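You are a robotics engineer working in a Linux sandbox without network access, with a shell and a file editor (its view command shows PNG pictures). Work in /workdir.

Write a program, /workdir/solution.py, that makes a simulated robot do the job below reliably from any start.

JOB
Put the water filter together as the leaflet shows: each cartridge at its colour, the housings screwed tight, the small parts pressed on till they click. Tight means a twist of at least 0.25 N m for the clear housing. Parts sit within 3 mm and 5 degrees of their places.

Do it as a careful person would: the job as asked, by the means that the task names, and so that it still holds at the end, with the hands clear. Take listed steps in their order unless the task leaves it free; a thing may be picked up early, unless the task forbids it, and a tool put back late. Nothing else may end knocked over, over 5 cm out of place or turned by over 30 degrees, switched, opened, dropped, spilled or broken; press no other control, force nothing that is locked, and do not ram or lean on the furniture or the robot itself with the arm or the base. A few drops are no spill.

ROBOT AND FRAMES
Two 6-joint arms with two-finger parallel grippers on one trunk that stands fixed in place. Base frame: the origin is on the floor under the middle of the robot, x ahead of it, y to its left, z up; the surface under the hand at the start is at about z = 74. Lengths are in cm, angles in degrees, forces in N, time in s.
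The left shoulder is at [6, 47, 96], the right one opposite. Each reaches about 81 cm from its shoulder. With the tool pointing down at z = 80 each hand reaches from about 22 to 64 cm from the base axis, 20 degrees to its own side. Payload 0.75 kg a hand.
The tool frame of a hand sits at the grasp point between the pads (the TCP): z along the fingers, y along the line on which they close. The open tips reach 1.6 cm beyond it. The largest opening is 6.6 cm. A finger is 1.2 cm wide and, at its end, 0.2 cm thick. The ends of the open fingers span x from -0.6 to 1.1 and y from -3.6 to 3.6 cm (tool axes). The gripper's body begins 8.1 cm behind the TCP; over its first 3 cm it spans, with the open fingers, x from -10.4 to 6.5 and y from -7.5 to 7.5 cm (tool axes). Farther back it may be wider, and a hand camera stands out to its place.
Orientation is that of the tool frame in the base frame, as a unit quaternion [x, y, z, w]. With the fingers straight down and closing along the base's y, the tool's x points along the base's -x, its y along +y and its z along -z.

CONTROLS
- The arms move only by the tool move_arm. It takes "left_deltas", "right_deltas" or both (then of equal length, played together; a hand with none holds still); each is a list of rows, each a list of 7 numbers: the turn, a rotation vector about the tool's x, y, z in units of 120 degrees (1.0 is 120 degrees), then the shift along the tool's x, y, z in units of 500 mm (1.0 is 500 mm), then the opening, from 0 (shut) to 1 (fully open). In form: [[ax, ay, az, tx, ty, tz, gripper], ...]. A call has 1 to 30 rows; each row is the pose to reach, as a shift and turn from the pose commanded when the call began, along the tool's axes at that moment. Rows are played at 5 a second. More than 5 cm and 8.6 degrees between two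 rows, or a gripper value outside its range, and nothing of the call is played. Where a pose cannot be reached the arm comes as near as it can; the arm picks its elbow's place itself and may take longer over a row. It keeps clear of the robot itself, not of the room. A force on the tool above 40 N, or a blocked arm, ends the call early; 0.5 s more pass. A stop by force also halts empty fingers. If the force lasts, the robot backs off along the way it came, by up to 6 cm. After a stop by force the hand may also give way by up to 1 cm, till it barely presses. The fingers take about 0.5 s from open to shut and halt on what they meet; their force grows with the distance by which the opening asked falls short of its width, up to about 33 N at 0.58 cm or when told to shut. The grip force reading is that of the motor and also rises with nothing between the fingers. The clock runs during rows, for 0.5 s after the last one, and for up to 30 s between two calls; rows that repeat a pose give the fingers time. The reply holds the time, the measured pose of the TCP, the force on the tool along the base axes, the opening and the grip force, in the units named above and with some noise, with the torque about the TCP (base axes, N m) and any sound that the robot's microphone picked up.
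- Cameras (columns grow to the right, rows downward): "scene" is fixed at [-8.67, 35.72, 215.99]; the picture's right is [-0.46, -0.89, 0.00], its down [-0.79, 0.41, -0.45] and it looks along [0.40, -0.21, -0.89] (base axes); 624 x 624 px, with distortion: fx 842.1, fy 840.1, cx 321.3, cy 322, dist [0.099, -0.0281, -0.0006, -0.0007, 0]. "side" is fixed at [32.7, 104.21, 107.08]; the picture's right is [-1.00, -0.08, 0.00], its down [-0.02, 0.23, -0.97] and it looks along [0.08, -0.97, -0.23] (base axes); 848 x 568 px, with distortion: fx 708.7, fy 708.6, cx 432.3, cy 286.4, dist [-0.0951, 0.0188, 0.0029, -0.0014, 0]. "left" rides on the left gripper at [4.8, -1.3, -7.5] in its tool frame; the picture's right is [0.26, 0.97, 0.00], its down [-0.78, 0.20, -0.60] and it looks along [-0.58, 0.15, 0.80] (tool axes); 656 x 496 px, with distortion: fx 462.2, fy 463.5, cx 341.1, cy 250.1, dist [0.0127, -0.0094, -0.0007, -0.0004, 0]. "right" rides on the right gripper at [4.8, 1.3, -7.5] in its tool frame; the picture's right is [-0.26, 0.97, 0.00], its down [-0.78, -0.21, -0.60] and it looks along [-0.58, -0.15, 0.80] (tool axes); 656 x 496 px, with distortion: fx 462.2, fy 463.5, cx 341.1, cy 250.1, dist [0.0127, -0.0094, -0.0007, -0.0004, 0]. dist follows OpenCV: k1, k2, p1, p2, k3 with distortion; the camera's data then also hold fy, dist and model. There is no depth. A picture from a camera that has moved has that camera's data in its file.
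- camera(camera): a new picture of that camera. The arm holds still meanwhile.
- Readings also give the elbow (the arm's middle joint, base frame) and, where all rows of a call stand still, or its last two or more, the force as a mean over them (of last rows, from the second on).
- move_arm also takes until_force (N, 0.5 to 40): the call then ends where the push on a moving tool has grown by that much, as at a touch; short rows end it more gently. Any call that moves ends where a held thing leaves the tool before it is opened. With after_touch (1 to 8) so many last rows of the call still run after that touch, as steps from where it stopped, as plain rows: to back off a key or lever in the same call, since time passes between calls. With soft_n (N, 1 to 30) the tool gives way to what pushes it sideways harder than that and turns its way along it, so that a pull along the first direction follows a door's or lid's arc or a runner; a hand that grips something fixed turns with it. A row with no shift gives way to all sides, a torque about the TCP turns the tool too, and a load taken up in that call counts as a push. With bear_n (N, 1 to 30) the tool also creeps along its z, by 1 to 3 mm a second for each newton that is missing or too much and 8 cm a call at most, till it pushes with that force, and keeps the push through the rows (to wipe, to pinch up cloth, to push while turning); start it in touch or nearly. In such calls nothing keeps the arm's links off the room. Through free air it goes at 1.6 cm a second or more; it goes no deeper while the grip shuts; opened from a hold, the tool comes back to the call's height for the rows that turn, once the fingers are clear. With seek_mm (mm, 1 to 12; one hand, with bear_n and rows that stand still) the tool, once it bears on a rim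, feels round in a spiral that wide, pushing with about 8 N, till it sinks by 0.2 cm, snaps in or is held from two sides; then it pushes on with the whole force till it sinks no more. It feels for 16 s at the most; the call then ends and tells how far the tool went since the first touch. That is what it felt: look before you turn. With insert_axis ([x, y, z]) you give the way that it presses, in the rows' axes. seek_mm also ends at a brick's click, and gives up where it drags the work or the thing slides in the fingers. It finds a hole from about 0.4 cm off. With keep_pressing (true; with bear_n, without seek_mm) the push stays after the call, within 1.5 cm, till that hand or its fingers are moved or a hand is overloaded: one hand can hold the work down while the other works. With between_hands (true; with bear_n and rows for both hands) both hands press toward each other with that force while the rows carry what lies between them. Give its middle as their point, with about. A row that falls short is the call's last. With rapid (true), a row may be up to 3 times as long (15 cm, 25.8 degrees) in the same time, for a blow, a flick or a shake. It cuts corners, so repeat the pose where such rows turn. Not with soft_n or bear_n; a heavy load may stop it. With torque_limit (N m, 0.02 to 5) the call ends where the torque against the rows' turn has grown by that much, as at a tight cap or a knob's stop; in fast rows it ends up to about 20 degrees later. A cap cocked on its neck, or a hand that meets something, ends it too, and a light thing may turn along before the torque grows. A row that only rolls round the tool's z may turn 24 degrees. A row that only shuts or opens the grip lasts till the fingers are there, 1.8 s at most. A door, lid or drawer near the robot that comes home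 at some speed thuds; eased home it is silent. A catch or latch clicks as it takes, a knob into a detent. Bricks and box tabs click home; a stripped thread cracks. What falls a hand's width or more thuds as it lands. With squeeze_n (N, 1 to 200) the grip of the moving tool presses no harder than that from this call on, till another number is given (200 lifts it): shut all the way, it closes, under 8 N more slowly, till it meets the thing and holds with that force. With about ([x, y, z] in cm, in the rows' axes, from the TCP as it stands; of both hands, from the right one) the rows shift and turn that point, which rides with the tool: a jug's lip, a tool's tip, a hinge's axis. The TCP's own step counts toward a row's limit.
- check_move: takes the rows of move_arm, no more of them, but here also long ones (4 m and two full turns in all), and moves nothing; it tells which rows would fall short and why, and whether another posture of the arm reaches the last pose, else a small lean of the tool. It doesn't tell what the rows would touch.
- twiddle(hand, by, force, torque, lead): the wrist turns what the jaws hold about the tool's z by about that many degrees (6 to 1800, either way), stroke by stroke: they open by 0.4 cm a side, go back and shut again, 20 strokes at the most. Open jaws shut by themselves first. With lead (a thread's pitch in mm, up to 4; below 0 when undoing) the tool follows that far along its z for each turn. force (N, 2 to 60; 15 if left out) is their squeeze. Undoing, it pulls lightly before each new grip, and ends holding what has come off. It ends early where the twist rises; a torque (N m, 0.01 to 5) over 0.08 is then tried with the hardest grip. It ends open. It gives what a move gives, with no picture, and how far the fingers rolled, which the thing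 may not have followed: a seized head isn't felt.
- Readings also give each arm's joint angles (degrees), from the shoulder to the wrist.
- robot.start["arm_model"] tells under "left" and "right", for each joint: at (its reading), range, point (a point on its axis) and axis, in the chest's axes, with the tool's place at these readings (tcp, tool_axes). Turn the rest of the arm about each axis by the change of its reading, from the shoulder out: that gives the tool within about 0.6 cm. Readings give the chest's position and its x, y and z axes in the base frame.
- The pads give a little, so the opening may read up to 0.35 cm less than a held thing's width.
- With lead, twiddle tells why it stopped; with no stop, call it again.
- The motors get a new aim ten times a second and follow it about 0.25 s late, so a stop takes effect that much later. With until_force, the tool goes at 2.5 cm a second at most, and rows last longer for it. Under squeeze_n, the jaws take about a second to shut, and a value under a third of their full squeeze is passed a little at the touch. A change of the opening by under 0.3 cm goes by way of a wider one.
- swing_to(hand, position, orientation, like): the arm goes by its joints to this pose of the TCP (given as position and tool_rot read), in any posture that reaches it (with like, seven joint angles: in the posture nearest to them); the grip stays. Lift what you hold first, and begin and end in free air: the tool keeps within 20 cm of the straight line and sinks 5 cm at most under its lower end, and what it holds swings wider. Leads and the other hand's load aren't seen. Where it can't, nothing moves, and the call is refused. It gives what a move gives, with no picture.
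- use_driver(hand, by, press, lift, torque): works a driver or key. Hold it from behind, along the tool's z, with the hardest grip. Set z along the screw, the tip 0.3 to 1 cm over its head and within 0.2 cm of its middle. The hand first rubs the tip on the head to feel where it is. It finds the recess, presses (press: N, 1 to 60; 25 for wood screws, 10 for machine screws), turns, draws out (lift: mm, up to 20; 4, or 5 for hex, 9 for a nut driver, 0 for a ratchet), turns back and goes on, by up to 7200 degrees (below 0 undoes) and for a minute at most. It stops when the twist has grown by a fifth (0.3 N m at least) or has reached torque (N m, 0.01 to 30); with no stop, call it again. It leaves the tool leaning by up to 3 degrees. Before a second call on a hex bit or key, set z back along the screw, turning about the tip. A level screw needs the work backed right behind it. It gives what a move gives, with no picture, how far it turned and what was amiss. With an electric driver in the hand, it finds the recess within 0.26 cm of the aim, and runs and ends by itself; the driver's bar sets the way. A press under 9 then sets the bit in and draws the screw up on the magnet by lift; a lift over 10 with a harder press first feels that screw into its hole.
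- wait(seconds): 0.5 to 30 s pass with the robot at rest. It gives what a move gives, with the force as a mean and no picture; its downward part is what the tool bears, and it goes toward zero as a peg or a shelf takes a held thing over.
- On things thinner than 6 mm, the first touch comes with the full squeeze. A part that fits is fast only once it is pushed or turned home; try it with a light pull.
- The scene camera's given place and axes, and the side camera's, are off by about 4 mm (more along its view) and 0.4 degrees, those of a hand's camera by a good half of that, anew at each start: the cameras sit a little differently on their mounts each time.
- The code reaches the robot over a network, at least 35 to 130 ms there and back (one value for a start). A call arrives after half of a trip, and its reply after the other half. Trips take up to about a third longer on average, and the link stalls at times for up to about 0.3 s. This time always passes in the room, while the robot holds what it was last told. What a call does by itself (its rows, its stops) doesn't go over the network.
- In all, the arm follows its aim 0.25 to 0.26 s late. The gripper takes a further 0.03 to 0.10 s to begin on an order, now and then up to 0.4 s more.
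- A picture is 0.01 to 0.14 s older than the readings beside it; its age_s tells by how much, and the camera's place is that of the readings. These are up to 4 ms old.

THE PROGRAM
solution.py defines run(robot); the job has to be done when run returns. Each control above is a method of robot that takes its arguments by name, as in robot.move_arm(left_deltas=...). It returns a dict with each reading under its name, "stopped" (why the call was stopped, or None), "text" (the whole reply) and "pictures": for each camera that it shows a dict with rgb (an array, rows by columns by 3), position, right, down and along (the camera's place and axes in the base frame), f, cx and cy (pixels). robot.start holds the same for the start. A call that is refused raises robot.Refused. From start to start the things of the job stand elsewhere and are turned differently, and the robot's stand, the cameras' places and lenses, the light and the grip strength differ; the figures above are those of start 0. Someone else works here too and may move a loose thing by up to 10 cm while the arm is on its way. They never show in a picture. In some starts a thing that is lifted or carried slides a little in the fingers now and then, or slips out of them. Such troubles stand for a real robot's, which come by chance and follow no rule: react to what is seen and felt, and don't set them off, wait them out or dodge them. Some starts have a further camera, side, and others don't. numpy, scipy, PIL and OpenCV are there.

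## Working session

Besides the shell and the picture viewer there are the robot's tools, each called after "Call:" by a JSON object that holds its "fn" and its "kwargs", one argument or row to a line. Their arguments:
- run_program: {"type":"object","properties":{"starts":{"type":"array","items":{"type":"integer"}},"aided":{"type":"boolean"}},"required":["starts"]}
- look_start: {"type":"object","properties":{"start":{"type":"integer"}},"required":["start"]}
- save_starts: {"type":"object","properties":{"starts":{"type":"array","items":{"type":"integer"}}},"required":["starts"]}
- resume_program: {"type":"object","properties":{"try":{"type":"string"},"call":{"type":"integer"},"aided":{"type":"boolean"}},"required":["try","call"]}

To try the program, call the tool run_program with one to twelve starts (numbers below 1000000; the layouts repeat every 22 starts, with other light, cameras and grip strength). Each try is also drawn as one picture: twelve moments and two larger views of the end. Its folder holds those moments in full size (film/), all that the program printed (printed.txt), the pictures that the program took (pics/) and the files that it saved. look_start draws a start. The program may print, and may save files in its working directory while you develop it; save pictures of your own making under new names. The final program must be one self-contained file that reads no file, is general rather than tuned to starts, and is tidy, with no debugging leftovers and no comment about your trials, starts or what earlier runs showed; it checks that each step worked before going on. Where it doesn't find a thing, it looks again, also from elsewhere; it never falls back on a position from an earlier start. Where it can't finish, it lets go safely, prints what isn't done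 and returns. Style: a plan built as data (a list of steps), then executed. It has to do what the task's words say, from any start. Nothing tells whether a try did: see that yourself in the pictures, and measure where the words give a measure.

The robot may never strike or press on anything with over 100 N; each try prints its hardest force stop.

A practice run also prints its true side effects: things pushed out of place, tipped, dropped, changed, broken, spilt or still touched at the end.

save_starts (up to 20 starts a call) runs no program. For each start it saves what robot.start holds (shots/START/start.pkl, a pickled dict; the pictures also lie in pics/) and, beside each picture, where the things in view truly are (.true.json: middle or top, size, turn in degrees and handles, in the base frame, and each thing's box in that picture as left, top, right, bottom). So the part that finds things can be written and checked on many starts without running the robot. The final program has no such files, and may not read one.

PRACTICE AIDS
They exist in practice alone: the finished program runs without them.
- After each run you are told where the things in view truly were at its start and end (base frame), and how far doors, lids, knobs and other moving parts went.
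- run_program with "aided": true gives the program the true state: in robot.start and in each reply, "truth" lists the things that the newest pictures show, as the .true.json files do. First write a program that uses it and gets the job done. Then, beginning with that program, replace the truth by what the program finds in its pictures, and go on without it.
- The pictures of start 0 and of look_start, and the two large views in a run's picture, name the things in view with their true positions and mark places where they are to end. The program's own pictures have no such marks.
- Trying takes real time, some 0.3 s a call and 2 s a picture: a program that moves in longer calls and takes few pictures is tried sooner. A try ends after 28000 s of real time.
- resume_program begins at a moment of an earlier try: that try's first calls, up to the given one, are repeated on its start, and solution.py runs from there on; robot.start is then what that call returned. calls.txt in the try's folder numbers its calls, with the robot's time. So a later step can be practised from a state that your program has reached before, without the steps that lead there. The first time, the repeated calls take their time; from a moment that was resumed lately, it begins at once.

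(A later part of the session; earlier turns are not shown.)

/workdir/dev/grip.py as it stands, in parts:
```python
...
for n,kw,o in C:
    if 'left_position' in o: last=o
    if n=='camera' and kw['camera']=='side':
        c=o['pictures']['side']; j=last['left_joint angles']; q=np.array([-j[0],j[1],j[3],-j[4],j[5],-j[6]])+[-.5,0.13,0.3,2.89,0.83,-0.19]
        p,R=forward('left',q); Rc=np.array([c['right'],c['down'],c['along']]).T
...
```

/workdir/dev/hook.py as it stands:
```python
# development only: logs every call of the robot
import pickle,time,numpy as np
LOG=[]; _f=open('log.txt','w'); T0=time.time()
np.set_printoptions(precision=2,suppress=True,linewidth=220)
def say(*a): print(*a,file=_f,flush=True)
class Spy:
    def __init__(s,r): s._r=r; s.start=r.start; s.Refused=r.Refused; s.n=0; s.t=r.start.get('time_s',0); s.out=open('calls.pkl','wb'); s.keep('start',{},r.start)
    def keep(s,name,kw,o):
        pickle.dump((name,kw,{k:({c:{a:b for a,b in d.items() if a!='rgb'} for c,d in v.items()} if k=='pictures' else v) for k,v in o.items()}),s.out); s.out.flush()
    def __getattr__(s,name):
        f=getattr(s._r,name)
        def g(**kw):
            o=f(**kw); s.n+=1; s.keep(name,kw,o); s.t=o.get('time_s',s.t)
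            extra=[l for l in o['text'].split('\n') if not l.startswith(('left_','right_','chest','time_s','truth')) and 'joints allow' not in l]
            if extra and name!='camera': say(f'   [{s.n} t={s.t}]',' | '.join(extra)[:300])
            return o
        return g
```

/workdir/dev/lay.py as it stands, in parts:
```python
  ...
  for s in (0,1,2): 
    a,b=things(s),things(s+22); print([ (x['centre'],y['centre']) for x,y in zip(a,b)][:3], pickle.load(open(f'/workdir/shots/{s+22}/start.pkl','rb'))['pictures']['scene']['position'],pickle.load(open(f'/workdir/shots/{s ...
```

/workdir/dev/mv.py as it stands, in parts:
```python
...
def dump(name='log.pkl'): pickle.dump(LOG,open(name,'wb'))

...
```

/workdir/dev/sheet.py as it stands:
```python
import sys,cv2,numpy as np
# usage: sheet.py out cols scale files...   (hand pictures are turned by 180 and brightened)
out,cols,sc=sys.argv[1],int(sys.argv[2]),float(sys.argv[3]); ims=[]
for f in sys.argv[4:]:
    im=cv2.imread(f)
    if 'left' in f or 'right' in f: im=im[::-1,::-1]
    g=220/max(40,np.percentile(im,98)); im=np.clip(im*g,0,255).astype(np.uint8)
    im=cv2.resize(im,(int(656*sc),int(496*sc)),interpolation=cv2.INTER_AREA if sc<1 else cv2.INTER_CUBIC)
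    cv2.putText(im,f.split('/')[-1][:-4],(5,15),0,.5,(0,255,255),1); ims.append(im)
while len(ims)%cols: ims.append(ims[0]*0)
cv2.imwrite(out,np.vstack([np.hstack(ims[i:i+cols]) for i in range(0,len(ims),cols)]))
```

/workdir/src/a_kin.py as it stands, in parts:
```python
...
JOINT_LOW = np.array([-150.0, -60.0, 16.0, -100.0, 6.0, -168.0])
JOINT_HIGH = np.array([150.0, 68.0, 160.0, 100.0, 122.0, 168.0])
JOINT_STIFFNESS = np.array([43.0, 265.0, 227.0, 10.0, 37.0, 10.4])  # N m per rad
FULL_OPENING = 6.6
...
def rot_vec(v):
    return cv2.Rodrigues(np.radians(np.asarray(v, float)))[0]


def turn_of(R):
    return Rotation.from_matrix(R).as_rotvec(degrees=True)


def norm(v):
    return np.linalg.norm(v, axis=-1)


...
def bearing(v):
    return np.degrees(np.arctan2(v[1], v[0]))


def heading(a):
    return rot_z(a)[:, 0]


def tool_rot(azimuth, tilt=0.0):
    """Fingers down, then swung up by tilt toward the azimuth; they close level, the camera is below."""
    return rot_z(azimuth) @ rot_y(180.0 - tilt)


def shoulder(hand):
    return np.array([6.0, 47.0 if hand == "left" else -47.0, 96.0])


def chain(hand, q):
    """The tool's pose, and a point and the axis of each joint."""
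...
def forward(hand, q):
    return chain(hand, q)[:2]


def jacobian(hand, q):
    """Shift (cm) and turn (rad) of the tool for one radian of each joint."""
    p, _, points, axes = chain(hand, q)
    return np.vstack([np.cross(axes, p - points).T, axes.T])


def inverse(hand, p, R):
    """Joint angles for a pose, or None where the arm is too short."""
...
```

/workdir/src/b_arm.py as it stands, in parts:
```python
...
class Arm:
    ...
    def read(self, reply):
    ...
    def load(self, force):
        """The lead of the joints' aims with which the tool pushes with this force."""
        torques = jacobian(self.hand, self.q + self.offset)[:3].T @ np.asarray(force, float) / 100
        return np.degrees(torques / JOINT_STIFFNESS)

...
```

View /workdir/pics/s.png

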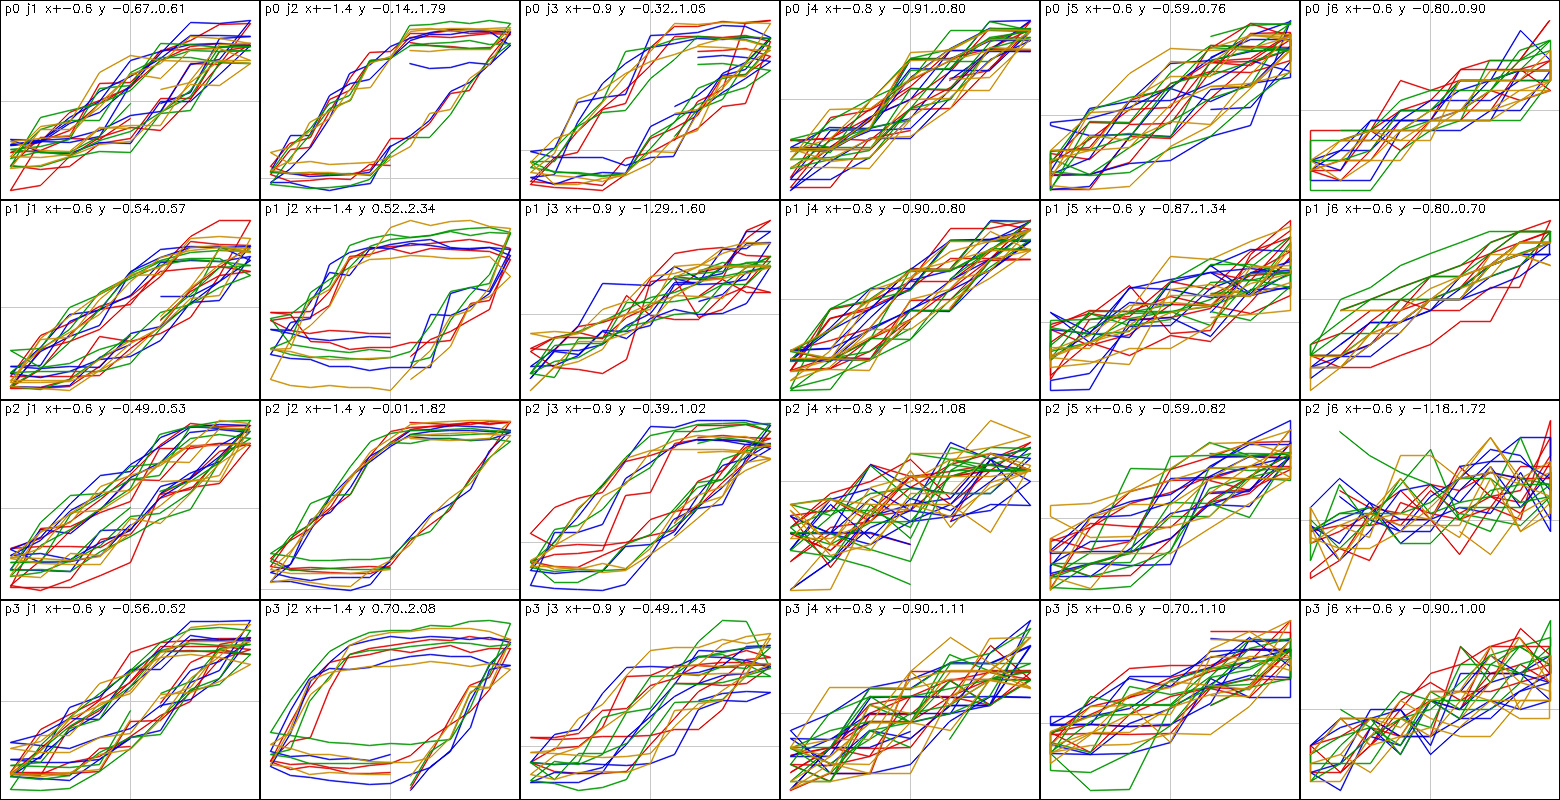

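```bash
cd /workdir; python3 - <<'E'
import sys,pickle,numpy as np
exec(open('/workdir/src/a_kin.py').read())
from scipy.optimize import least_squares
np.set_printoptions(precision=2,suppress=True,linewidth=200)
for k in range(4):
  for s in (3,25):
    D=pickle.load(open(f'/workdir/runs/010_start{s}/D.pkl','rb'))
    for h in('left','right'):
        a=np.array([d[2] for d in D if d[0]==k and d[1]==h]); q=np.array([d[3] for d in D if d[0]==k and d[1]==h])
        P=[];M=[]
        for j in range(6):
            def sim(x):
                y=[q[0,j]]
                for t in a[1:,j]: y.append(np.clip(y[-1],t+x[0]-x[1],t+x[0]+x[1]))
                return np.array(y)
            r=least_squares(lambda x:sim(x)-q[:,j],[np.mean(q[:,j]-a[:,j]),.2],bounds=([-9,0],[9,2])); P.append(r.x);M.append(sim(r.x))
        P=np.array(P);M=np.array(M).T
        E=np.array([np.r_[forward(h,x)[0]-forward(h,y)[0],turn_of(forward(h,x)[1]@forward(h,y)[1].T)] for x,y in zip(q,M)])
        ac=[np.corrcoef(E[1:,i],E[:-1,i])[0,1] for i in range(6)]
        print(k,s,h[0],'sag',P[:,0],'slack',P[:,1],'noise',E.std(0),'ac',np.round(ac,1))
E
grep -n -i "noise\|move_arm" runs/010_start3/calls.txt | head -3
```

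```text
0 3 l sag [-0.01  0.84  0.33  0.01  0.1  -0.  ] slack [0.16 0.62 0.34 0.16 0.11 0.11] noise [0.06 0.05 0.06 0.13 0.13 0.15] ac [ 0.3  0.4  0.3  0.2 -0.1  0.2]
0 3 r sag [ 0.04  0.82  0.38 -0.01  0.07 -0.07] slack [0.17 0.59 0.4  0.15 0.2  0.1 ] noise [0.06 0.06 0.06 0.13 0.19 0.13] ac [0.6 0.2 0.5 0.1 0.6 0.4]
0 25 l sag [-0.02  0.81  0.34  0.06  0.1  -0.04] slack [0.19 0.61 0.38 0.16 0.14 0.09] noise [0.06 0.04 0.08 0.12 0.18 0.16] ac [ 0.3  0.1  0.6 -0.   0.3  0.3]
0 25 r sag [-0.01  0.86  0.36 -0.01  0.1  -0.14] slack [0.19 0.62 0.38 0.21 0.18 0.13] noise [0.05 0.04 0.05 0.11 0.14 0.13] ac [ 0.3  0.   0.2 -0.   0.2  0.4]
1 3 l sag [-0.06  1.51  0.11  0.01  0.23  0.  ] slack [0.16 0.95 0.17 0.18 0.   0.12] noise [0.06 0.06 0.14 0.13 0.19 0.15] ac [0.3 0.5 0.5 0.1 0.3 0.6]
1 3 r sag [-0.05  1.49  0.1   0.02  0.21 -0.07] slack [0.21 0.86 0.09 0.18 0.07 0.05] noise [0.05 0.05 0.11 0.12 0.2  0.07] ac [0.3 0.3 0.4 0.2 0.2 0.3]
1 25 l sag [-0.04  1.54  0.07 -0.03  0.22  0.11] slack [0.21 0.82 0.11 0.19 0.11 0.14] noise [0.06 0.06 0.1  0.15 0.21 0.08] ac [0.  0.5 0.4 0.2 0.2 0.3]
1 25 r sag [-0.03  1.38  0.17 -0.02  0.15 -0.04] slack [0.18 0.78 0.1  0.18 0.07 0.06] noise [0.07 0.05 0.12 0.11 0.28 0.1 ] ac [0.5 0.3 0.5 0.  0.5 0.5]
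2 3 l sag [ 0.01  0.96  0.37 -0.25  0.09  0.2 ] slack [0.18 0.66 0.35 0.12 0.18 0.09] noise [0.05 0.07 0.08 0.14 0.12 0.13] ac [ 0.5  0.5  0.7  0.5  0.2 -0. ]
2 3 r sag [ 0.08  0.92  0.32 -0.46  0.09  0.33] slack [0.18 0.62 0.35 0.11 0.15 0.04] noise [0.05 0.05 0.08 0.14 0.17 0.15] ac [ 0.5  0.1  0.5  0.2  0.4 -0. ]
2 25 l sag [ 0.05  0.95  0.37 -0.35  0.03  0.29] slack [0.18 0.74 0.34 0.21 0.14 0.43] noise [0.06 0.06 0.08 0.2  0.19 0.21] ac [0.5 0.4 0.5 0.6 0.3 0.6]
2 25 r sag [ 0.03  0.94  0.31 -0.38  0.13  0.18] slack [0.2  0.64 0.41 0.18 0.23 0.15] noise [0.05 0.05 0.08 0.15 0.21 0.16] ac [0.4 0.4 0.5 0.4 0.5 0.2]
3 3 l sag [-0.03  1.39  0.41 -0.02  0.32  0.06] slack [0.19 0.9  0.34 0.15 0.18 0.05] noise [0.05 0.06 0.12 0.14 0.17 0.11] ac [0.6 0.4 0.5 0.4 0.4 0.3]
3 3 r sag [-0.01  1.38  0.32  0.02  0.31 -0.13] slack [0.18 0.95 0.27 0.25 0.14 0.17] noise [0.06 0.07 0.14 0.18 0.21 0.12] ac [0.6 0.6 0.6 0.3 0.4 0.4]
3 25 l sag [-0.04  1.48  0.37  0.05  0.22  0.03] slack [0.18 0.95 0.2  0.18 0.09 0.01] noise [0.05 0.07 0.12 0.13 0.19 0.09] ac [0.3 0.4 0.5 0.2 0.3 0.1]
3 25 r sag [-0.02  1.4   0.42  0.03  0.26 -0.12] slack [0.19 0.93 0.31 0.18 0.12 0.17] noise [0.05 0.07 0.12 0.19 0.18 0.12] ac [0.2 0.6 0.6 0.4 0.2 0.3]
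3:3 4.0 s move_arm
4:4 5.1 s move_arm
5:5 6.1 s move_arm
```

```bash
cd /workdir; python3 - <<'E'
import cv2,numpy as np
ims=[]
for s in range(12):
    im=cv2.imread(f'shots/{s}/pics/000_scene.png'); im=cv2.resize(im,(470,470),interpolation=cv2.INTER_AREA); cv2.putText(im,str(s),(5,20),0,.7,(0,255,255),2); ims.append(im)
cv2.imwrite('pics/s.png',np.vstack([np.hstack(ims[i:i+4]) for i in (0,4,8)]))
import pickle
for s in range(0,40,3):
    d=pickle.load(open(f'shots/{s}/start.pkl','rb'))['pictures']; print(s,[(k,v['rgb'].shape[:2],round(v['f'])) for k,v in d.items()],np.round(d['scene']['position']))
E
```

```text
0 [('scene', (624, 624), 842), ('right', (496, 656), 462), ('left', (496, 656), 462), ('side', (568, 848), 709)] [ -9.  36. 216.]
3 [('scene', (624, 624), 636), ('right', (496, 656), 462), ('left', (496, 656), 462), ('side', (568, 848), 685)] [  9.   9. 181.]
6 [('scene', (624, 624), 799), ('right', (496, 656), 462), ('left', (496, 656), 462), ('side', (568, 848), 709)] [ -0.  33. 217.]
9 [('scene', (624, 624), 842), ('right', (496, 656), 462), ('left', (496, 656), 462), ('side', (568, 848), 709)] [ -2.  -4. 213.]
12 [('scene', (624, 624), 596), ('right', (496, 656), 462), ('left', (496, 656), 462), ('side', (568, 848), 672)] [ 26.  18. 179.]
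15 [('scene', (624, 624), 570), ('right', (496, 656), 462), ('left', (496, 656), 462), ('side', (568, 848), 709)] [ 29.  19. 182.]
18 [('scene', (624, 624), 817), ('right', (496, 656), 462), ('left', (496, 656), 462), ('side', (568, 848), 645)] [  5. -27. 221.]
21 [('scene', (624, 624), 540), ('right', (496, 656), 462), ('left', (496, 656), 462), ('side', (568, 848), 623)] [ 26.  24. 180.]
24 [('scene', (624, 624), 597), ('right', (496, 656), 462), ('left', (496, 656), 462), ('side', (568, 848), 690)] [ 30.   4. 180.]
27 [('scene', (624, 624), 621), ('right', (496, 656), 462), ('left', (496, 656), 462), ('side', (568, 848), 670)] [ 22.  -7. 179.]
30 [('scene', (624, 624), 611), ('right', (496, 656), 462), ('left', (496, 656), 462), ('side', (568, 848), 687)] [ 18.  33. 186.]
33 [('scene', (624, 624), 834), ('right', (496, 656), 462), ('left', (496, 656), 462), ('side', (568, 848), 709)] [  0.  16. 209.]
36 [('scene', (624, 624), 628), ('right', (496, 656), 462), ('left', (496, 656), 462), ('side', (568, 848), 709)] [  9. -37. 217.]
39 [('scene', (624, 624), 774), ('right', (496, 656), 462), ('left', (496, 656), 462), ('side', (568, 848), 709)] [  8.  -7. 218.]
```

View /workdir/pics/s.png

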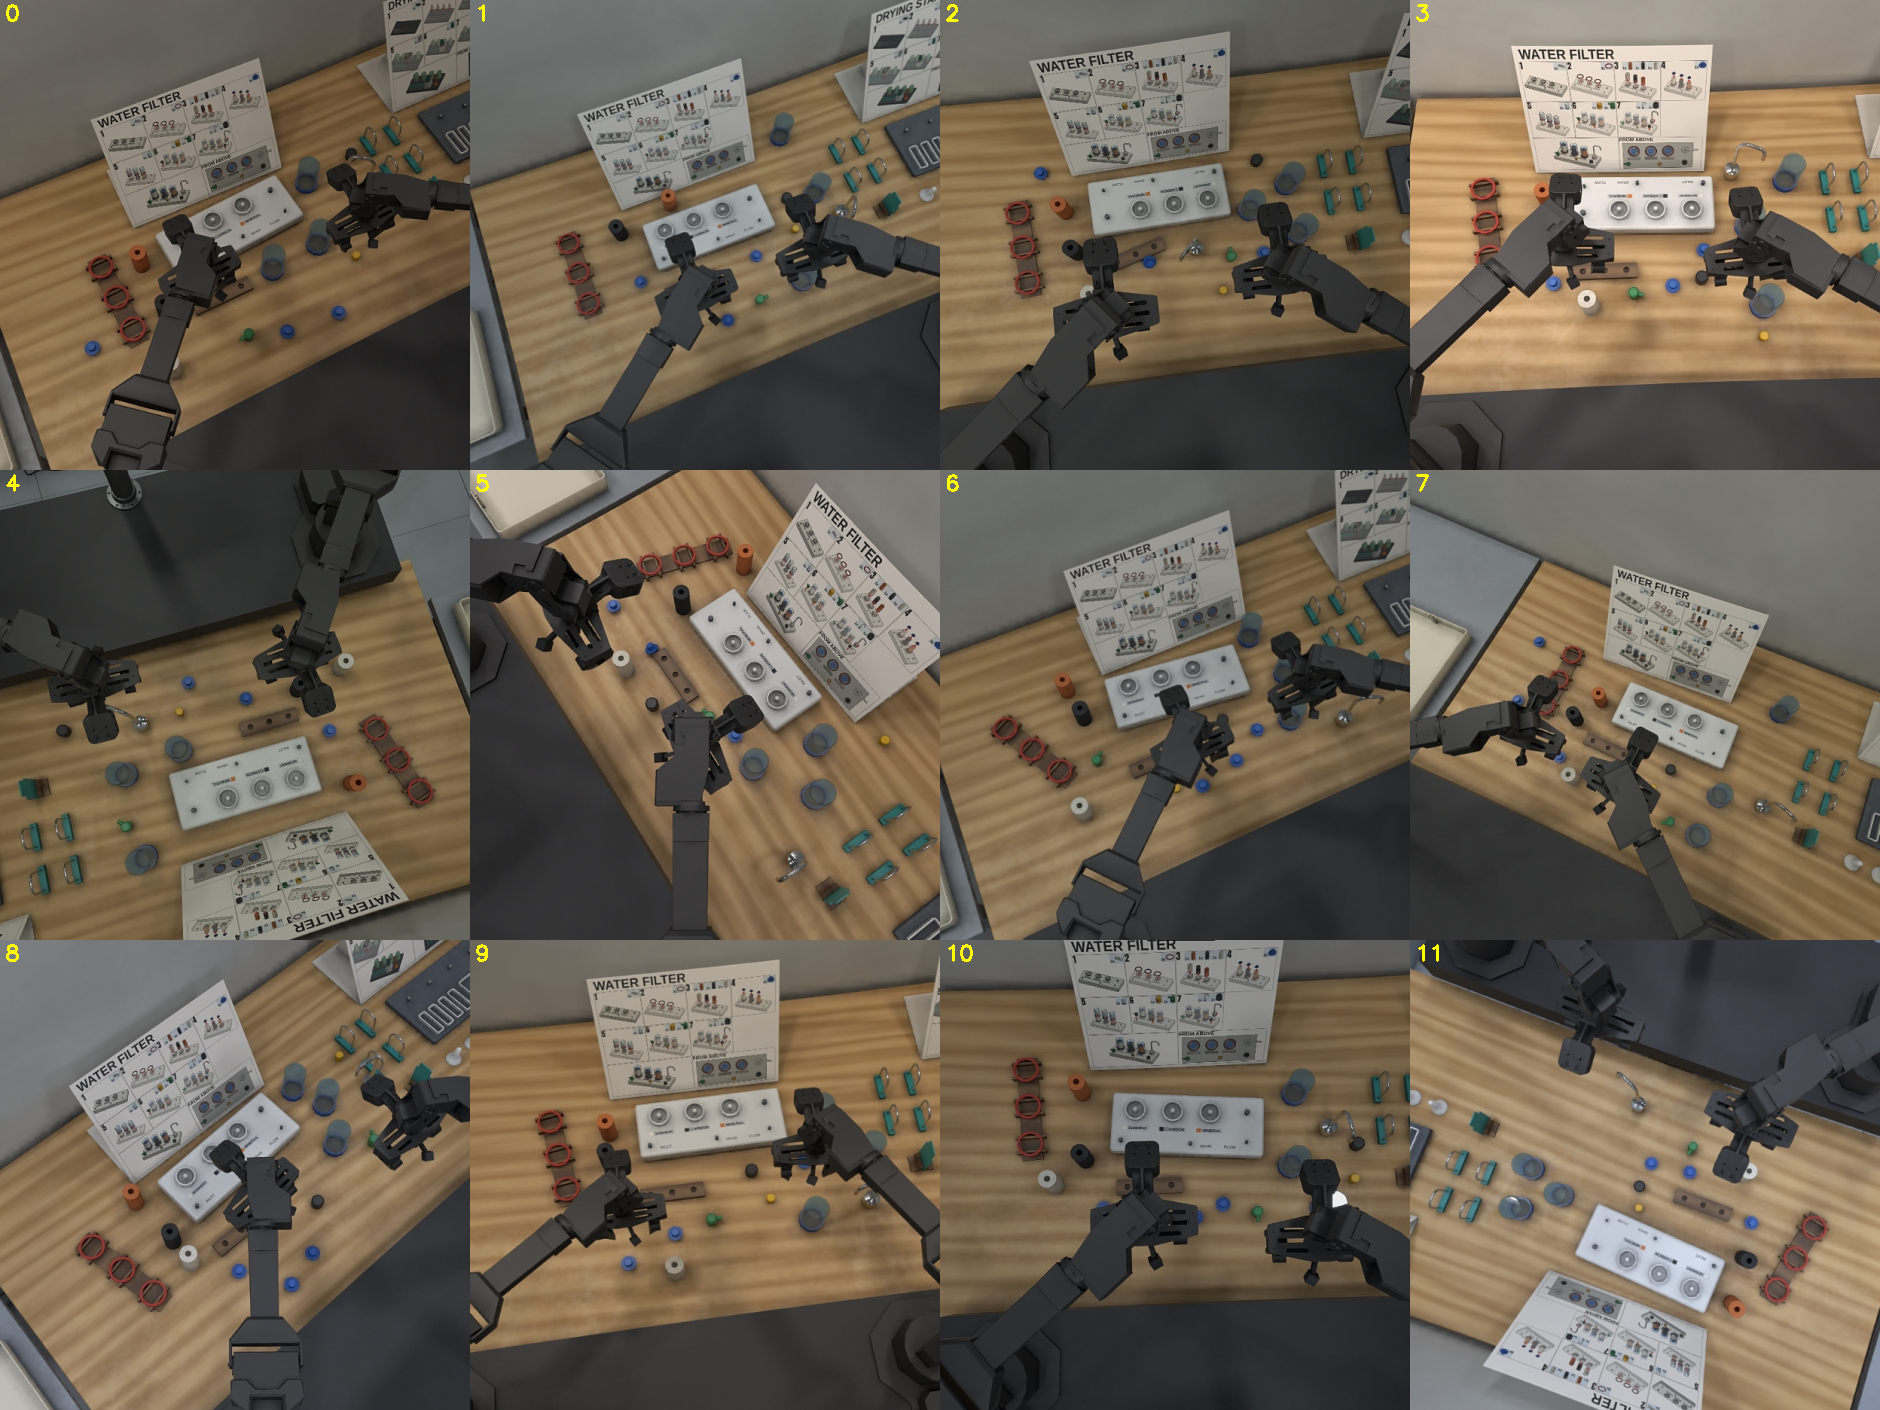

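```bash
cd /workdir; cat > src/b_arm.py <<'E'


# ---------------------------------------------------------------- one arm

class Arm:
    """Moves one arm in true poses: the joints' zero errors, their sag and their friction are allowed for."""

    def __init__(self, robot, hand):
        self.robot, self.hand = robot, hand
        self.offset = np.zeros(6)  # true joint angles less their readings
        self.bias = np.zeros(6)  # what the model of sag and friction has been seen to miss
        self.way = np.zeros(6)  # the side from which each joint last arrived
        self.sounds = []
        self.read(robot.start)
        self.aim = self.q.copy()
        self.grip = 1.0

    def read(self, reply):
        j = reply[self.hand + "_joint angles"]
        side = -1.0 if self.hand == "left" else 1.0
        q = np.array([side * j[0], j[1], j[3], side * j[4], j[5], side * j[6]])
        J = np.radians(jacobian(self.hand, q)[:3])
        miss = np.array(reply[self.hand + "_position"]) - forward(self.hand, q)[0]
        self.q = q + J.T @ np.linalg.solve(J @ J.T + 0.1 * np.eye(3), miss)
        self.opening = reply[self.hand + "_opening"]
        self.force = np.array(reply[self.hand + "_contact_force"])
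        self.torque = np.array(reply[self.hand + "_torque"])

    @property
    def pose(self):
        return forward(self.hand, self.q + self.offset)

    def solve(self, p, R):
        """The readings at which the tool truly has this pose, or None if they are out of range."""
        q = inverse(self.hand, np.asarray(p, float), R)
        if q is None:
            return None
        q = q - self.offset
        return q if np.all(q >= JOINT_LOW) and np.all(q <= JOINT_HIGH) else None

    def aim_for(self, q, way):
        """The aim that brings the joints to q against gravity and friction."""
        out = norm((chain(self.hand, q)[2][3] - shoulder(self.hand))[:2])
        sag = np.array([0, 0.0265 * out, 0.35, 0, 0.004 * out, 0])
        slack = np.array([0.17, 0.2 + 0.0125 * out, 0.32, 0.13, 0.12, 0.08])
        return q - sag + way * slack + self.bias

    def swing(self, p, R):
        """Goes through free air to a pose as read, after which the command is known exactly."""
        self.read(self.robot.swing_to(hand=self.hand, position=[float(v) for v in p],
                                      orientation=Rotation.from_matrix(R).as_quat().tolist()))
        self.aim, self.bias = inverse(self.hand, p, R), np.zeros(6)

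    def send(self, aims, grip=None, **options):
        """Plays a row for each set of joint aims, more where they lie far apart; tells if all were played."""
        self.grip = self.grip if grip is None else grip
        steps, last = [], self.aim
        for aim in aims:
            aim = np.minimum(aim, JOINT_STOP)
            steps += self.arc(last, aim, 4.8, 8.2)
            last = aim
        for k in range(0, len(steps), 30):
            p0, R0 = forward(self.hand, self.aim)
            poses = [forward(self.hand, aim) for aim in steps[k:k + 30]]
            rows = [[float(v) for v in (*turn_of(R0.T @ R) / 120, *R0.T @ (p - p0) / 50, self.grip)]
                    for p, R in poses]
            reply = self.robot.move_arm(**{self.hand + "_deltas": rows}, **options)
            self.read(reply)
            self.sounds += [line for line in reply["text"].splitlines() if "sound" in line]
            if reply["stopped"]:
                self.aim = self.q.copy()
                return False
            self.aim = steps[k:k + 30][-1]
        return True

    def follow(self, path, rest=0, **options):
        """Follows a list of joint readings, a row each, with the aim kept ahead by the friction."""
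        aims, last = [], self.q
        for q in path:
            self.way = np.clip(0.5 * self.way + (q - last) / 0.12, -1, 1)
            aims.append(self.aim_for(q, self.way))
            last = q
        return self.send(aims + aims[-1:] * rest, **options)

    def line(self, start, end, step=3.8, turn=6.5):
        """Joint readings along a straight line between two poses, or None if it leaves the arm's reach."""
        (p0, R0), (p1, R1) = start, end
        v = turn_of(R0.T @ R1)
        count = int(np.ceil(max(norm(p1 - p0) / step, norm(v) / turn, 1)))
        path = [self.solve(p0 + (p1 - p0) * t, R0 @ rot_vec(v * t)) for t in np.arange(1, count + 1) / count]
        return None if any(q is None for q in path) else path

    def arc(self, q0, q1, step=3.8, turn=6.5):
        """Joint readings that run evenly from one posture to another."""
        marks = np.linspace(0, 1, 2 + int(np.abs(q1 - q0).max() / 4))
        poses = [forward(self.hand, q0 + (q1 - q0) * t) for t in marks]
        cost = [max(norm(b[0] - a[0]) / step, norm(turn_of(a[1].T @ b[1])) / turn) + 1e-6
                for a, b in itertools.pairwise(poses)]
        done = np.r_[0, np.cumsum(cost)]
        count = int(np.ceil(done[-1]))
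        return [q0 + (q1 - q0) * t for t in np.interp(np.arange(1, count + 1) / count * done[-1], done, marks)]

    def error(self, p, R):
        here, turned = self.pose
        return p - here, turn_of(R @ turned.T)

    def settle(self, p, R, across=0.09, height=0.2, tries=4):
        """Corrects the pose in free air till it is within the tolerances."""
        q = self.solve(p, R)
        for _ in range(tries):
            shift, turn = self.error(p, R)
            if q is None or norm(shift[:2]) < across and abs(shift[2]) < height and norm(turn) < 1.0:
                return
            miss = q - self.q
            self.bias += 0.5 * miss
            self.way = np.where(np.abs(miss) > 0.1, np.sign(miss), self.way)
            self.send([self.aim_for(q, self.way)] * 2)

    def load(self, force):
        """The lead of the joints' aims with which the tool pushes with this force."""
        torques = jacobian(self.hand, self.q + self.offset)[:3].T @ np.asarray(force, float) / 100
        return np.degrees(torques / JOINT_STIFFNESS)

    def set_grip(self, width, **options):
        self.send([self.aim], min(width / FULL_OPENING, 1.0), **options)
E
sed -i 's/^JOINT_STIFFNESS/JOINT_STOP = np.array([170.0, 69.8, 168.0, 170.0, 126.0, 169.8])\nJOINT_STIFFNESS/' src/a_kin.py
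python3 - <<'E'
import pickle,numpy as np
d=pickle.load(open('/workdir/shots/3/start.pkl','rb'))
for j in d['arm_model']['left']['joints'] if 'joints' in d['arm_model']['left'] else d['arm_model']['left'].items(): print(j)
for s in range(0,6):
  d=pickle.load(open(f'/workdir/shots/{s}/start.pkl','rb'))
  from scipy.spatial.transform import Rotation as Ro
  for h in('left','right'):
    c=d['pictures'][h];R=Ro.from_quat(d[h+'_tool_rot']).as_matrix();Rc=np.array([c['right'],c['down'],c['along']]).T
    print(s,h,(R.T@(np.array(c['position'])-d[h+'_position'])).round(2),(R.T@Rc).T.round(3).tolist(),c['f'],c['cx'],c['cy'],np.round(c['dist'],3))
print(c['right'],c['position'])
E
```

```text
('at', [40.33, 6.35, 0.0, 88.49, -0.02, 86.13, 40.18])
('range', [[-175.0, 175.0], [-104.0, 70.0], [0.0, 0.0], [2.0, 178.0], [-175.0, 175.0], [-105.0, 126.0], [-175.0, 175.0]])
('point', [[6.0, 47.0, -4.8], [6.0, 47.0, 0.0], [6.0, 47.0, 0.0], [13.04, 41.02, 29.16], [28.23, 28.12, 27.47], [35.83, 21.67, 26.62], [35.7, 21.79, 16.15]])
('axis', [[0.0, 0.0, -1.0], [0.6472, 0.7623, 0.0], [0.0, 0.0, 0.0], [0.6472, 0.7623, 0.0], [-0.7596, 0.6449, 0.0844], [0.6473, 0.7623, 0.0004], [0.0126, -0.0113, 0.9999]])
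('slides', [False, False, False, False, False, False, False])
('tcp', [35.58, 21.9, 6.65])
('tool_axes', [[-0.9999, 0.0019, 0.0118], [0.002, 0.9999, 0.0112], [-0.0118, 0.0113, -0.9999]])
0 left [ 4.82 -1.29 -7.59] [[0.256, 0.967, -0.002], [-0.775, 0.204, -0.598], [-0.578, 0.155, 0.802]] 462.2 341.1 250.1 [ 0.013 -0.009 -0.001 -0.     0.   ]
0 right [ 4.71  1.19 -7.61] [[-0.257, 0.966, -0.001], [-0.776, -0.207, -0.596], [-0.576, -0.153, 0.803]] 462.2 341.1 250.1 [ 0.013 -0.009 -0.001 -0.     0.   ]
1 left [ 4.76 -1.22 -7.56] [[0.256, 0.967, 0.0], [-0.776, 0.206, -0.596], [-0.576, 0.152, 0.803]] 462.2 341.1 250.1 [ 0.013 -0.009 -0.001 -0.     0.   ]
1 right [ 4.82  1.32 -7.59] [[-0.257, 0.966, -0.001], [-0.777, -0.207, -0.595], [-0.575, -0.152, 0.804]] 462.2 341.1 250.1 [ 0.013 -0.009 -0.001 -0.     0.   ]
2 left [ 4.71 -1.33 -7.61] [[0.255, 0.967, -0.003], [-0.777, 0.203, -0.595], [-0.575, 0.154, 0.804]] 462.2 341.1 250.1 [ 0.013 -0.009 -0.001 -0.     0.   ]
2 right [ 4.72  1.33 -7.63] [[-0.257, 0.966, 0.0], [-0.776, -0.206, -0.596], [-0.576, -0.153, 0.803]] 462.2 341.1 250.1 [ 0.013 -0.009 -0.001 -0.     0.   ]
3 left [ 4.77 -1.2  -7.58] [[0.258, 0.966, -0.001], [-0.775, 0.206, -0.597], [-0.576, 0.154, 0.802]] 462.2 341.1 250.1 [ 0.013 -0.009 -0.001 -0.     0.   ]
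3 right [ 4.86  1.25 -7.61] [[-0.254, 0.967, 0.001], [-0.776, -0.204, -0.597], [-0.577, -0.153, 0.802]] 462.2 341.1 250.1 [ 0.013 -0.009 -0.001 -0.     0.   ]
4 left [ 4.74 -1.31 -7.56] [[0.256, 0.967, -0.0], [-0.775, 0.205, -0.597], [-0.577, 0.153, 0.802]] 462.2 341.1 250.1 [ 0.013 -0.009 -0.001 -0.     0.   ]
4 right [ 4.71  1.35 -7.6 ] [[-0.258, 0.966, 0.002], [-0.775, -0.206, -0.597], [-0.576, -0.155, 0.802]] 462.2 341.1 250.1 [ 0.013 -0.009 -0.001 -0.     0.   ]
5 left [ 4.71 -1.2  -7.6 ] [[0.256, 0.967, 0.0], [-0.777, 0.206, -0.595], [-0.575, 0.152, 0.804]] 462.2 341.1 250.1 [ 0.013 -0.009 -0.001 -0.     0.   ]
5 right [ 4.83  1.35 -7.64] [[-0.257, 0.966, 0.0], [-0.776, -0.206, -0.596], [-0.576, -0.153, 0.803]] 462.2 341.1 250.1 [ 0.013 -0.009 -0.001 -0.     0.   ]
[ 0.249   0.9684 -0.0166] [ 30.09  -3.52 106.95]
```

```bash
cd /workdir; cat > solution.py <<'E'
import sys; sys.path.insert(0,'/workdir/dev')
from hook import *
for f in ('a_kin','b_arm'): exec(compile(open(f'/workdir/src/{f}.py').read(),f,'exec'))
TOUR=((34,0,98,0),(38,-25,110,15),(50,-20,96,-20),(57,-8,104,5),(59,8,96,25),(50,22,108,-25),(40,25,96,0),(48,4,116,30),(48,0,95,-35))
def run(robot):
    robot=Spy(robot); D=[]
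    A={h:Arm(robot,h) for h in HANDS}
    park={}
    for h,a in A.items():
        s=-1 if h=='left' else 1
        park[h]=(shoulder(h)+heading(s*84)*27+UP*5,tool_rot(s*84))
        a.swing(*park[h]); say(h,a.aim,a.q)
    o=robot.camera(camera='scene'); D.append(('scene',o['pictures']['scene'],None,o['truth']))
    base=[t for t in o['truth'] if 'base' in t['name']][0]
    T=np.array(base['centre'])+[6,0,4]
    for h,a in A.items():
        s=1 if h=='left' else -1
        c=robot.start['pictures'][h]; Rm=a.pose[1]*0+Rotation.from_quat(robot.start[h+'_tool_rot']).as_matrix().T@np.array([c['right'],c['down'],c['along']]).T
        for r,da,z,roll in TOUR:
            p=shoulder(h)+heading(bearing(T-shoulder(h))+s*da)*r; p[2]=z
            d=T-p-[0,0,5]; tilt=np.clip(54+np.degrees(np.arctan2(d[2],norm(d[:2])+7)),0,50)
            R=tool_rot(bearing(d)-s*9,tilt); R=R@rot_vec(Rm[:,2]*roll*s)
            q=a.solve(p,R)
            if q is None: say('no',h,r,da,inverse(h,p,R)); continue
            a.follow(a.arc(a.q,q),rest=1); say(h,a.q,*a.error(p,R))
            o=robot.camera(camera=h); D.append((h,o['pictures'][h],a.q.copy(),a.opening))
        a.follow(a.arc(a.q,a.solve(*park[h])))
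    pickle.dump(D,open('D.pkl','wb'))
E
```

```text
(no output)
```

Call:
{"fn": "run_program", "kwargs": {
  "starts": [0],
  "aided": true
}}

```text
start 0: the program ran to its end; ended at 53 s after 37 calls; force stops 0; side effects: none; picture: runs/011_start0/film.png
truly, at the start (base frame, cm): filter base middle [59.0, 4.2, 76.7], turned -86.0 degrees; red seal middle [45.4, 36.1, 75.8], turned 92.0 degrees; sediment cartridge middle [32.5, 31.9, 77.9], turned -150.0 degrees; blue end cap middle [45.7, 46.0, 75.1], turned -65.0 degrees; red seal middle [54.4, 36.5, 75.8], turned 92.0 degrees; carbon cartridge middle [45.9, 27.7, 77.9], turned 126.0 degrees; blue end cap middle [28.8, 4.6, 75.1], turned -37.0 degrees; red seal middle [63.4, 36.9, 75.8], turned 92.0 degrees; mineral cartridge middle [60.0, 27.9, 77.9], turned -38.0 degrees; blue end cap middle [27.4, -8.5, 75.1], turned 21.0 degrees; clear housing middle [44.4, 0.1, 78.8], turned 41.0 degrees; clear housing middle [45.3, -13.1, 78.8], turned 94.0 degrees; clear housing middle [62.1, -19.5, 78.8], turned 21.0 degrees; swan neck spout middle [54.5, -30.1, 81.8], turned 53.0 degrees; flow knob middle [64.3, -34.4, 75.2], turned -78.0 degrees; green inlet elbow middle [31.9, 13.6, 75.5], turned -80.0 degrees
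truly, at the end (base frame, cm): filter base middle [59.0, 4.2, 76.7], turned -86.0 degrees; red seal middle [45.4, 36.1, 75.8], turned 92.0 degrees; sediment cartridge middle [32.5, 31.9, 77.9], turned -150.0 degrees; blue end cap middle [45.7, 46.0, 75.1], turned -65.0 degrees; red seal middle [54.4, 36.5, 75.8], turned 92.0 degrees; carbon cartridge middle [45.9, 27.7, 77.9], turned 126.0 degrees; blue end cap middle [28.8, 4.6, 75.1], turned -37.0 degrees; red seal middle [63.4, 36.9, 75.8], turned 92.0 degrees; mineral cartridge middle [60.0, 27.9, 77.9], turned -38.0 degrees; blue end cap middle [27.4, -8.5, 75.1], turned 21.0 degrees; clear housing middle [44.4, 0.1, 78.8], turned 41.0 degrees; clear housing middle [45.3, -13.1, 78.8], turned 94.0 degrees; clear housing middle [62.1, -19.5, 78.8], turned 21.0 degrees; swan neck spout middle [54.5, -30.1, 81.8], turned 53.0 degrees; flow knob middle [64.3, -34.4, 75.2], turned -78.0 degrees; green inlet elbow middle [31.9, 13.6, 75.5], turned -80.0 degrees
```

```bash
cd /workdir; cat runs/011_start0/log.txt; python3 dev/sheet.py pics/s.png 5 0.5 runs/011_start0/pics/003_scene.png $(ls runs/011_start0/pics/*.png | grep -v '000_\|scene')
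```

```text
left [-84.   -15.98 116.53  -0.    79.45   0.  ] [-83.79 -14.85 116.34   0.11  79.96  -0.1 ]
right [ 84.   -15.98 116.53   0.    79.45  -0.  ] [ 84.03 -14.75 116.29   0.02  79.73   0.3 ]
left [-32.93 -17.26 127.92  -8.11  42.34  16.8 ] [-0.    0.13 -0.15] [-0.32 -0.09  0.05]
left [-70.98  -0.02  84.83  18.5   90.13 -36.9 ] [0.22 0.2  0.18] [ 0.2  -0.3   0.37]
left [-62.36  13.14  98.38  23.6   42.27 -78.2 ] [0.11 0.2  0.06] [-0.13  0.06  0.03]
no left 57 -8 None
left [-28.61  36.22  56.93   2.    67.87  63.7 ] [-0.02  0.04 -0.11] [ 0.14  0.03 -0.18]
left [ -4.57  41.46  25.59 -26.8  118.32  45.  ] [-0.06 -0.22 -0.04] [-0.08  0.27 -0.48]
left [  3.4    4.42 109.46 -33.99  60.97  88.8 ] [ 0.03 -0.14 -0.12] [-0.1   0.16  0.1 ]
left [-38.94  28.65  30.28  18.19 113.51  46.2 ] [ 0.18 -0.01  0.1 ] [0.37 0.17 0.37]
left [-24.37  12.81 102.8  -40.29  46.83  19.9 ] [-0.15 -0.16 -0.01] [-0.2  -0.01  0.23]
right [ 36.73 -18.31 129.83  10.41  39.22 -19.4 ] [-0.23  0.1  -0.11] [ 0.04 -0.04  0.18]
right [ 76.25  -2.41  88.22 -20.17  86.72  35.7 ] [-0.03  0.24  0.19] [-0.24 -0.29 -0.27]
right [ 66.42  11.54 101.14 -23.79  37.94  73.9 ] [-0.18  0.08 -0.16] [-0.   -0.16  0.26]
no right 57 -8 None
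right [ 33.17  33.26  62.92  -1.31  61.43 -56.6 ] [-0.03  0.19 -0.08] [0.15 0.04 0.24]
right [  8.57  36.36  35.78  28.4  110.91 -43.9 ] [-0.25  0.08  0.03] [0.23 0.46 0.42]
right [  0.88   3.53 111.36  36.48  59.06 -88.8 ] [ 0.05  0.2  -0.11] [ 0.13  0.12 -0.13]
right [ 43.65  24.36  37.11 -16.48 107.75 -43.1 ] [ 0.21 -0.07 -0.22] [-0.17 -0.08 -0.75]
right [ 29.12  11.85 105.76  45.59  43.25 -26.  ] [-0.11 -0.    0.03] [ 0.19  0.18 -0.23]
```

View /workdir/pics/s.png

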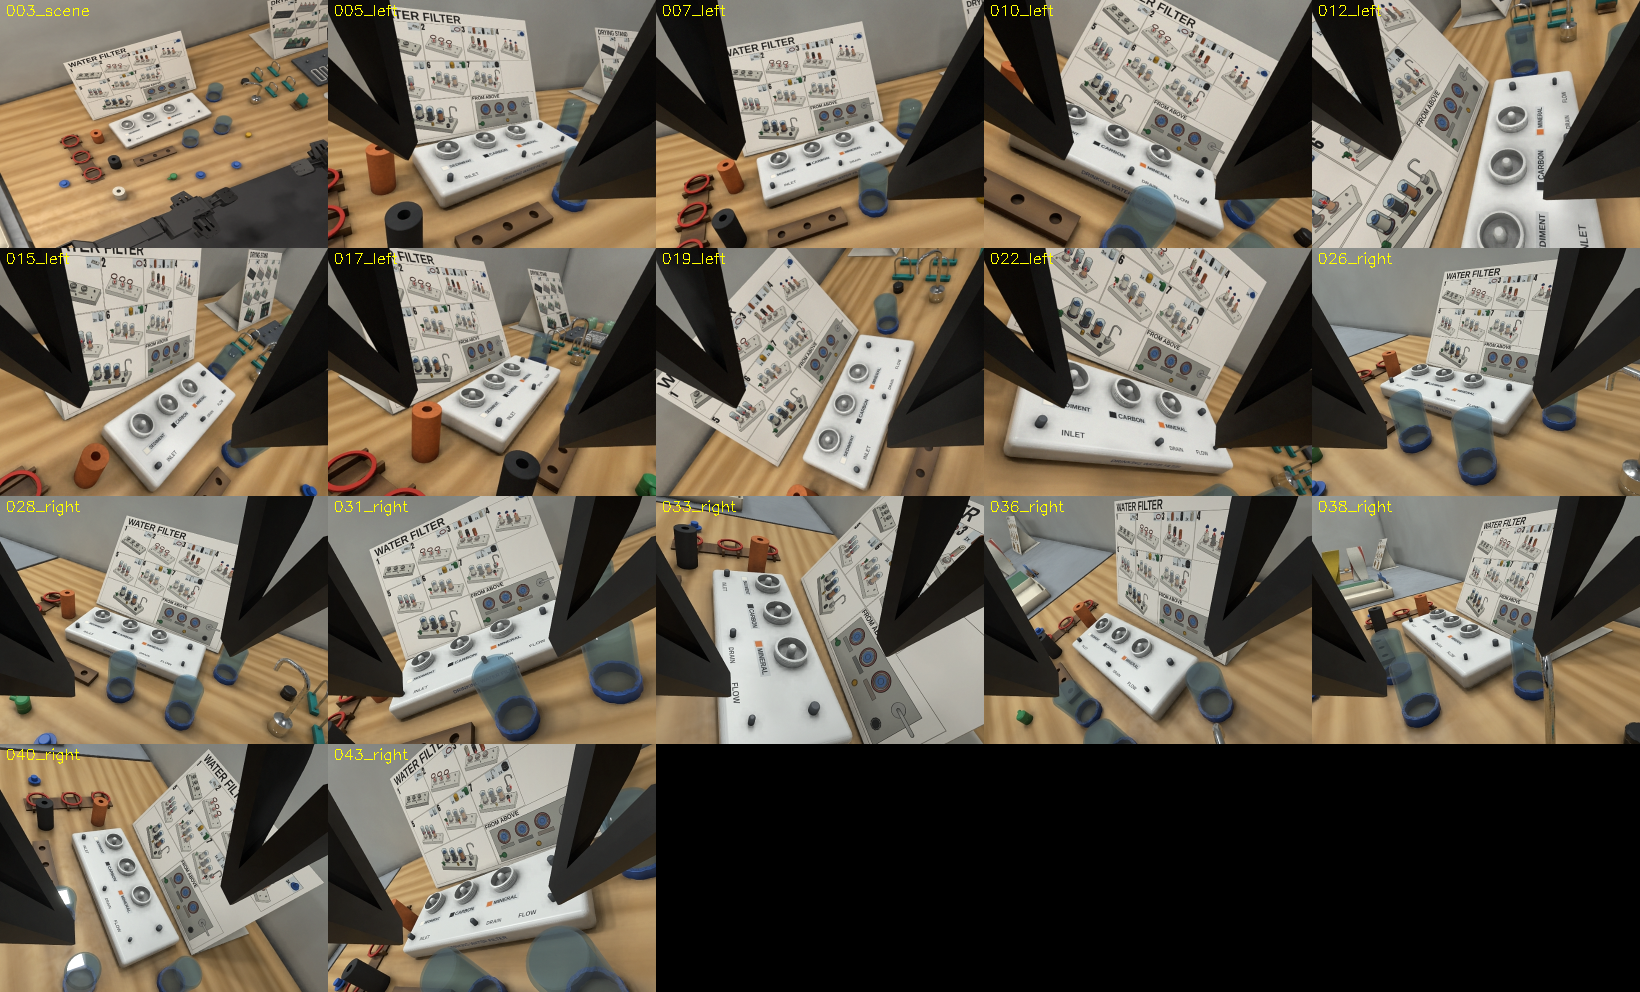

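```bash
cd /workdir; sed -i 's/(57,-8,104,5),(59,8,96,25)/(54,-10,101,5),(56,8,96,25)/' solution.py; grep TOUR= solution.py
```

```text
TOUR=((34,0,98,0),(38,-25,110,15),(50,-20,96,-20),(54,-10,101,5),(56,8,96,25),(50,22,108,-25),(40,25,96,0),(48,4,116,30),(48,0,95,-35))
```

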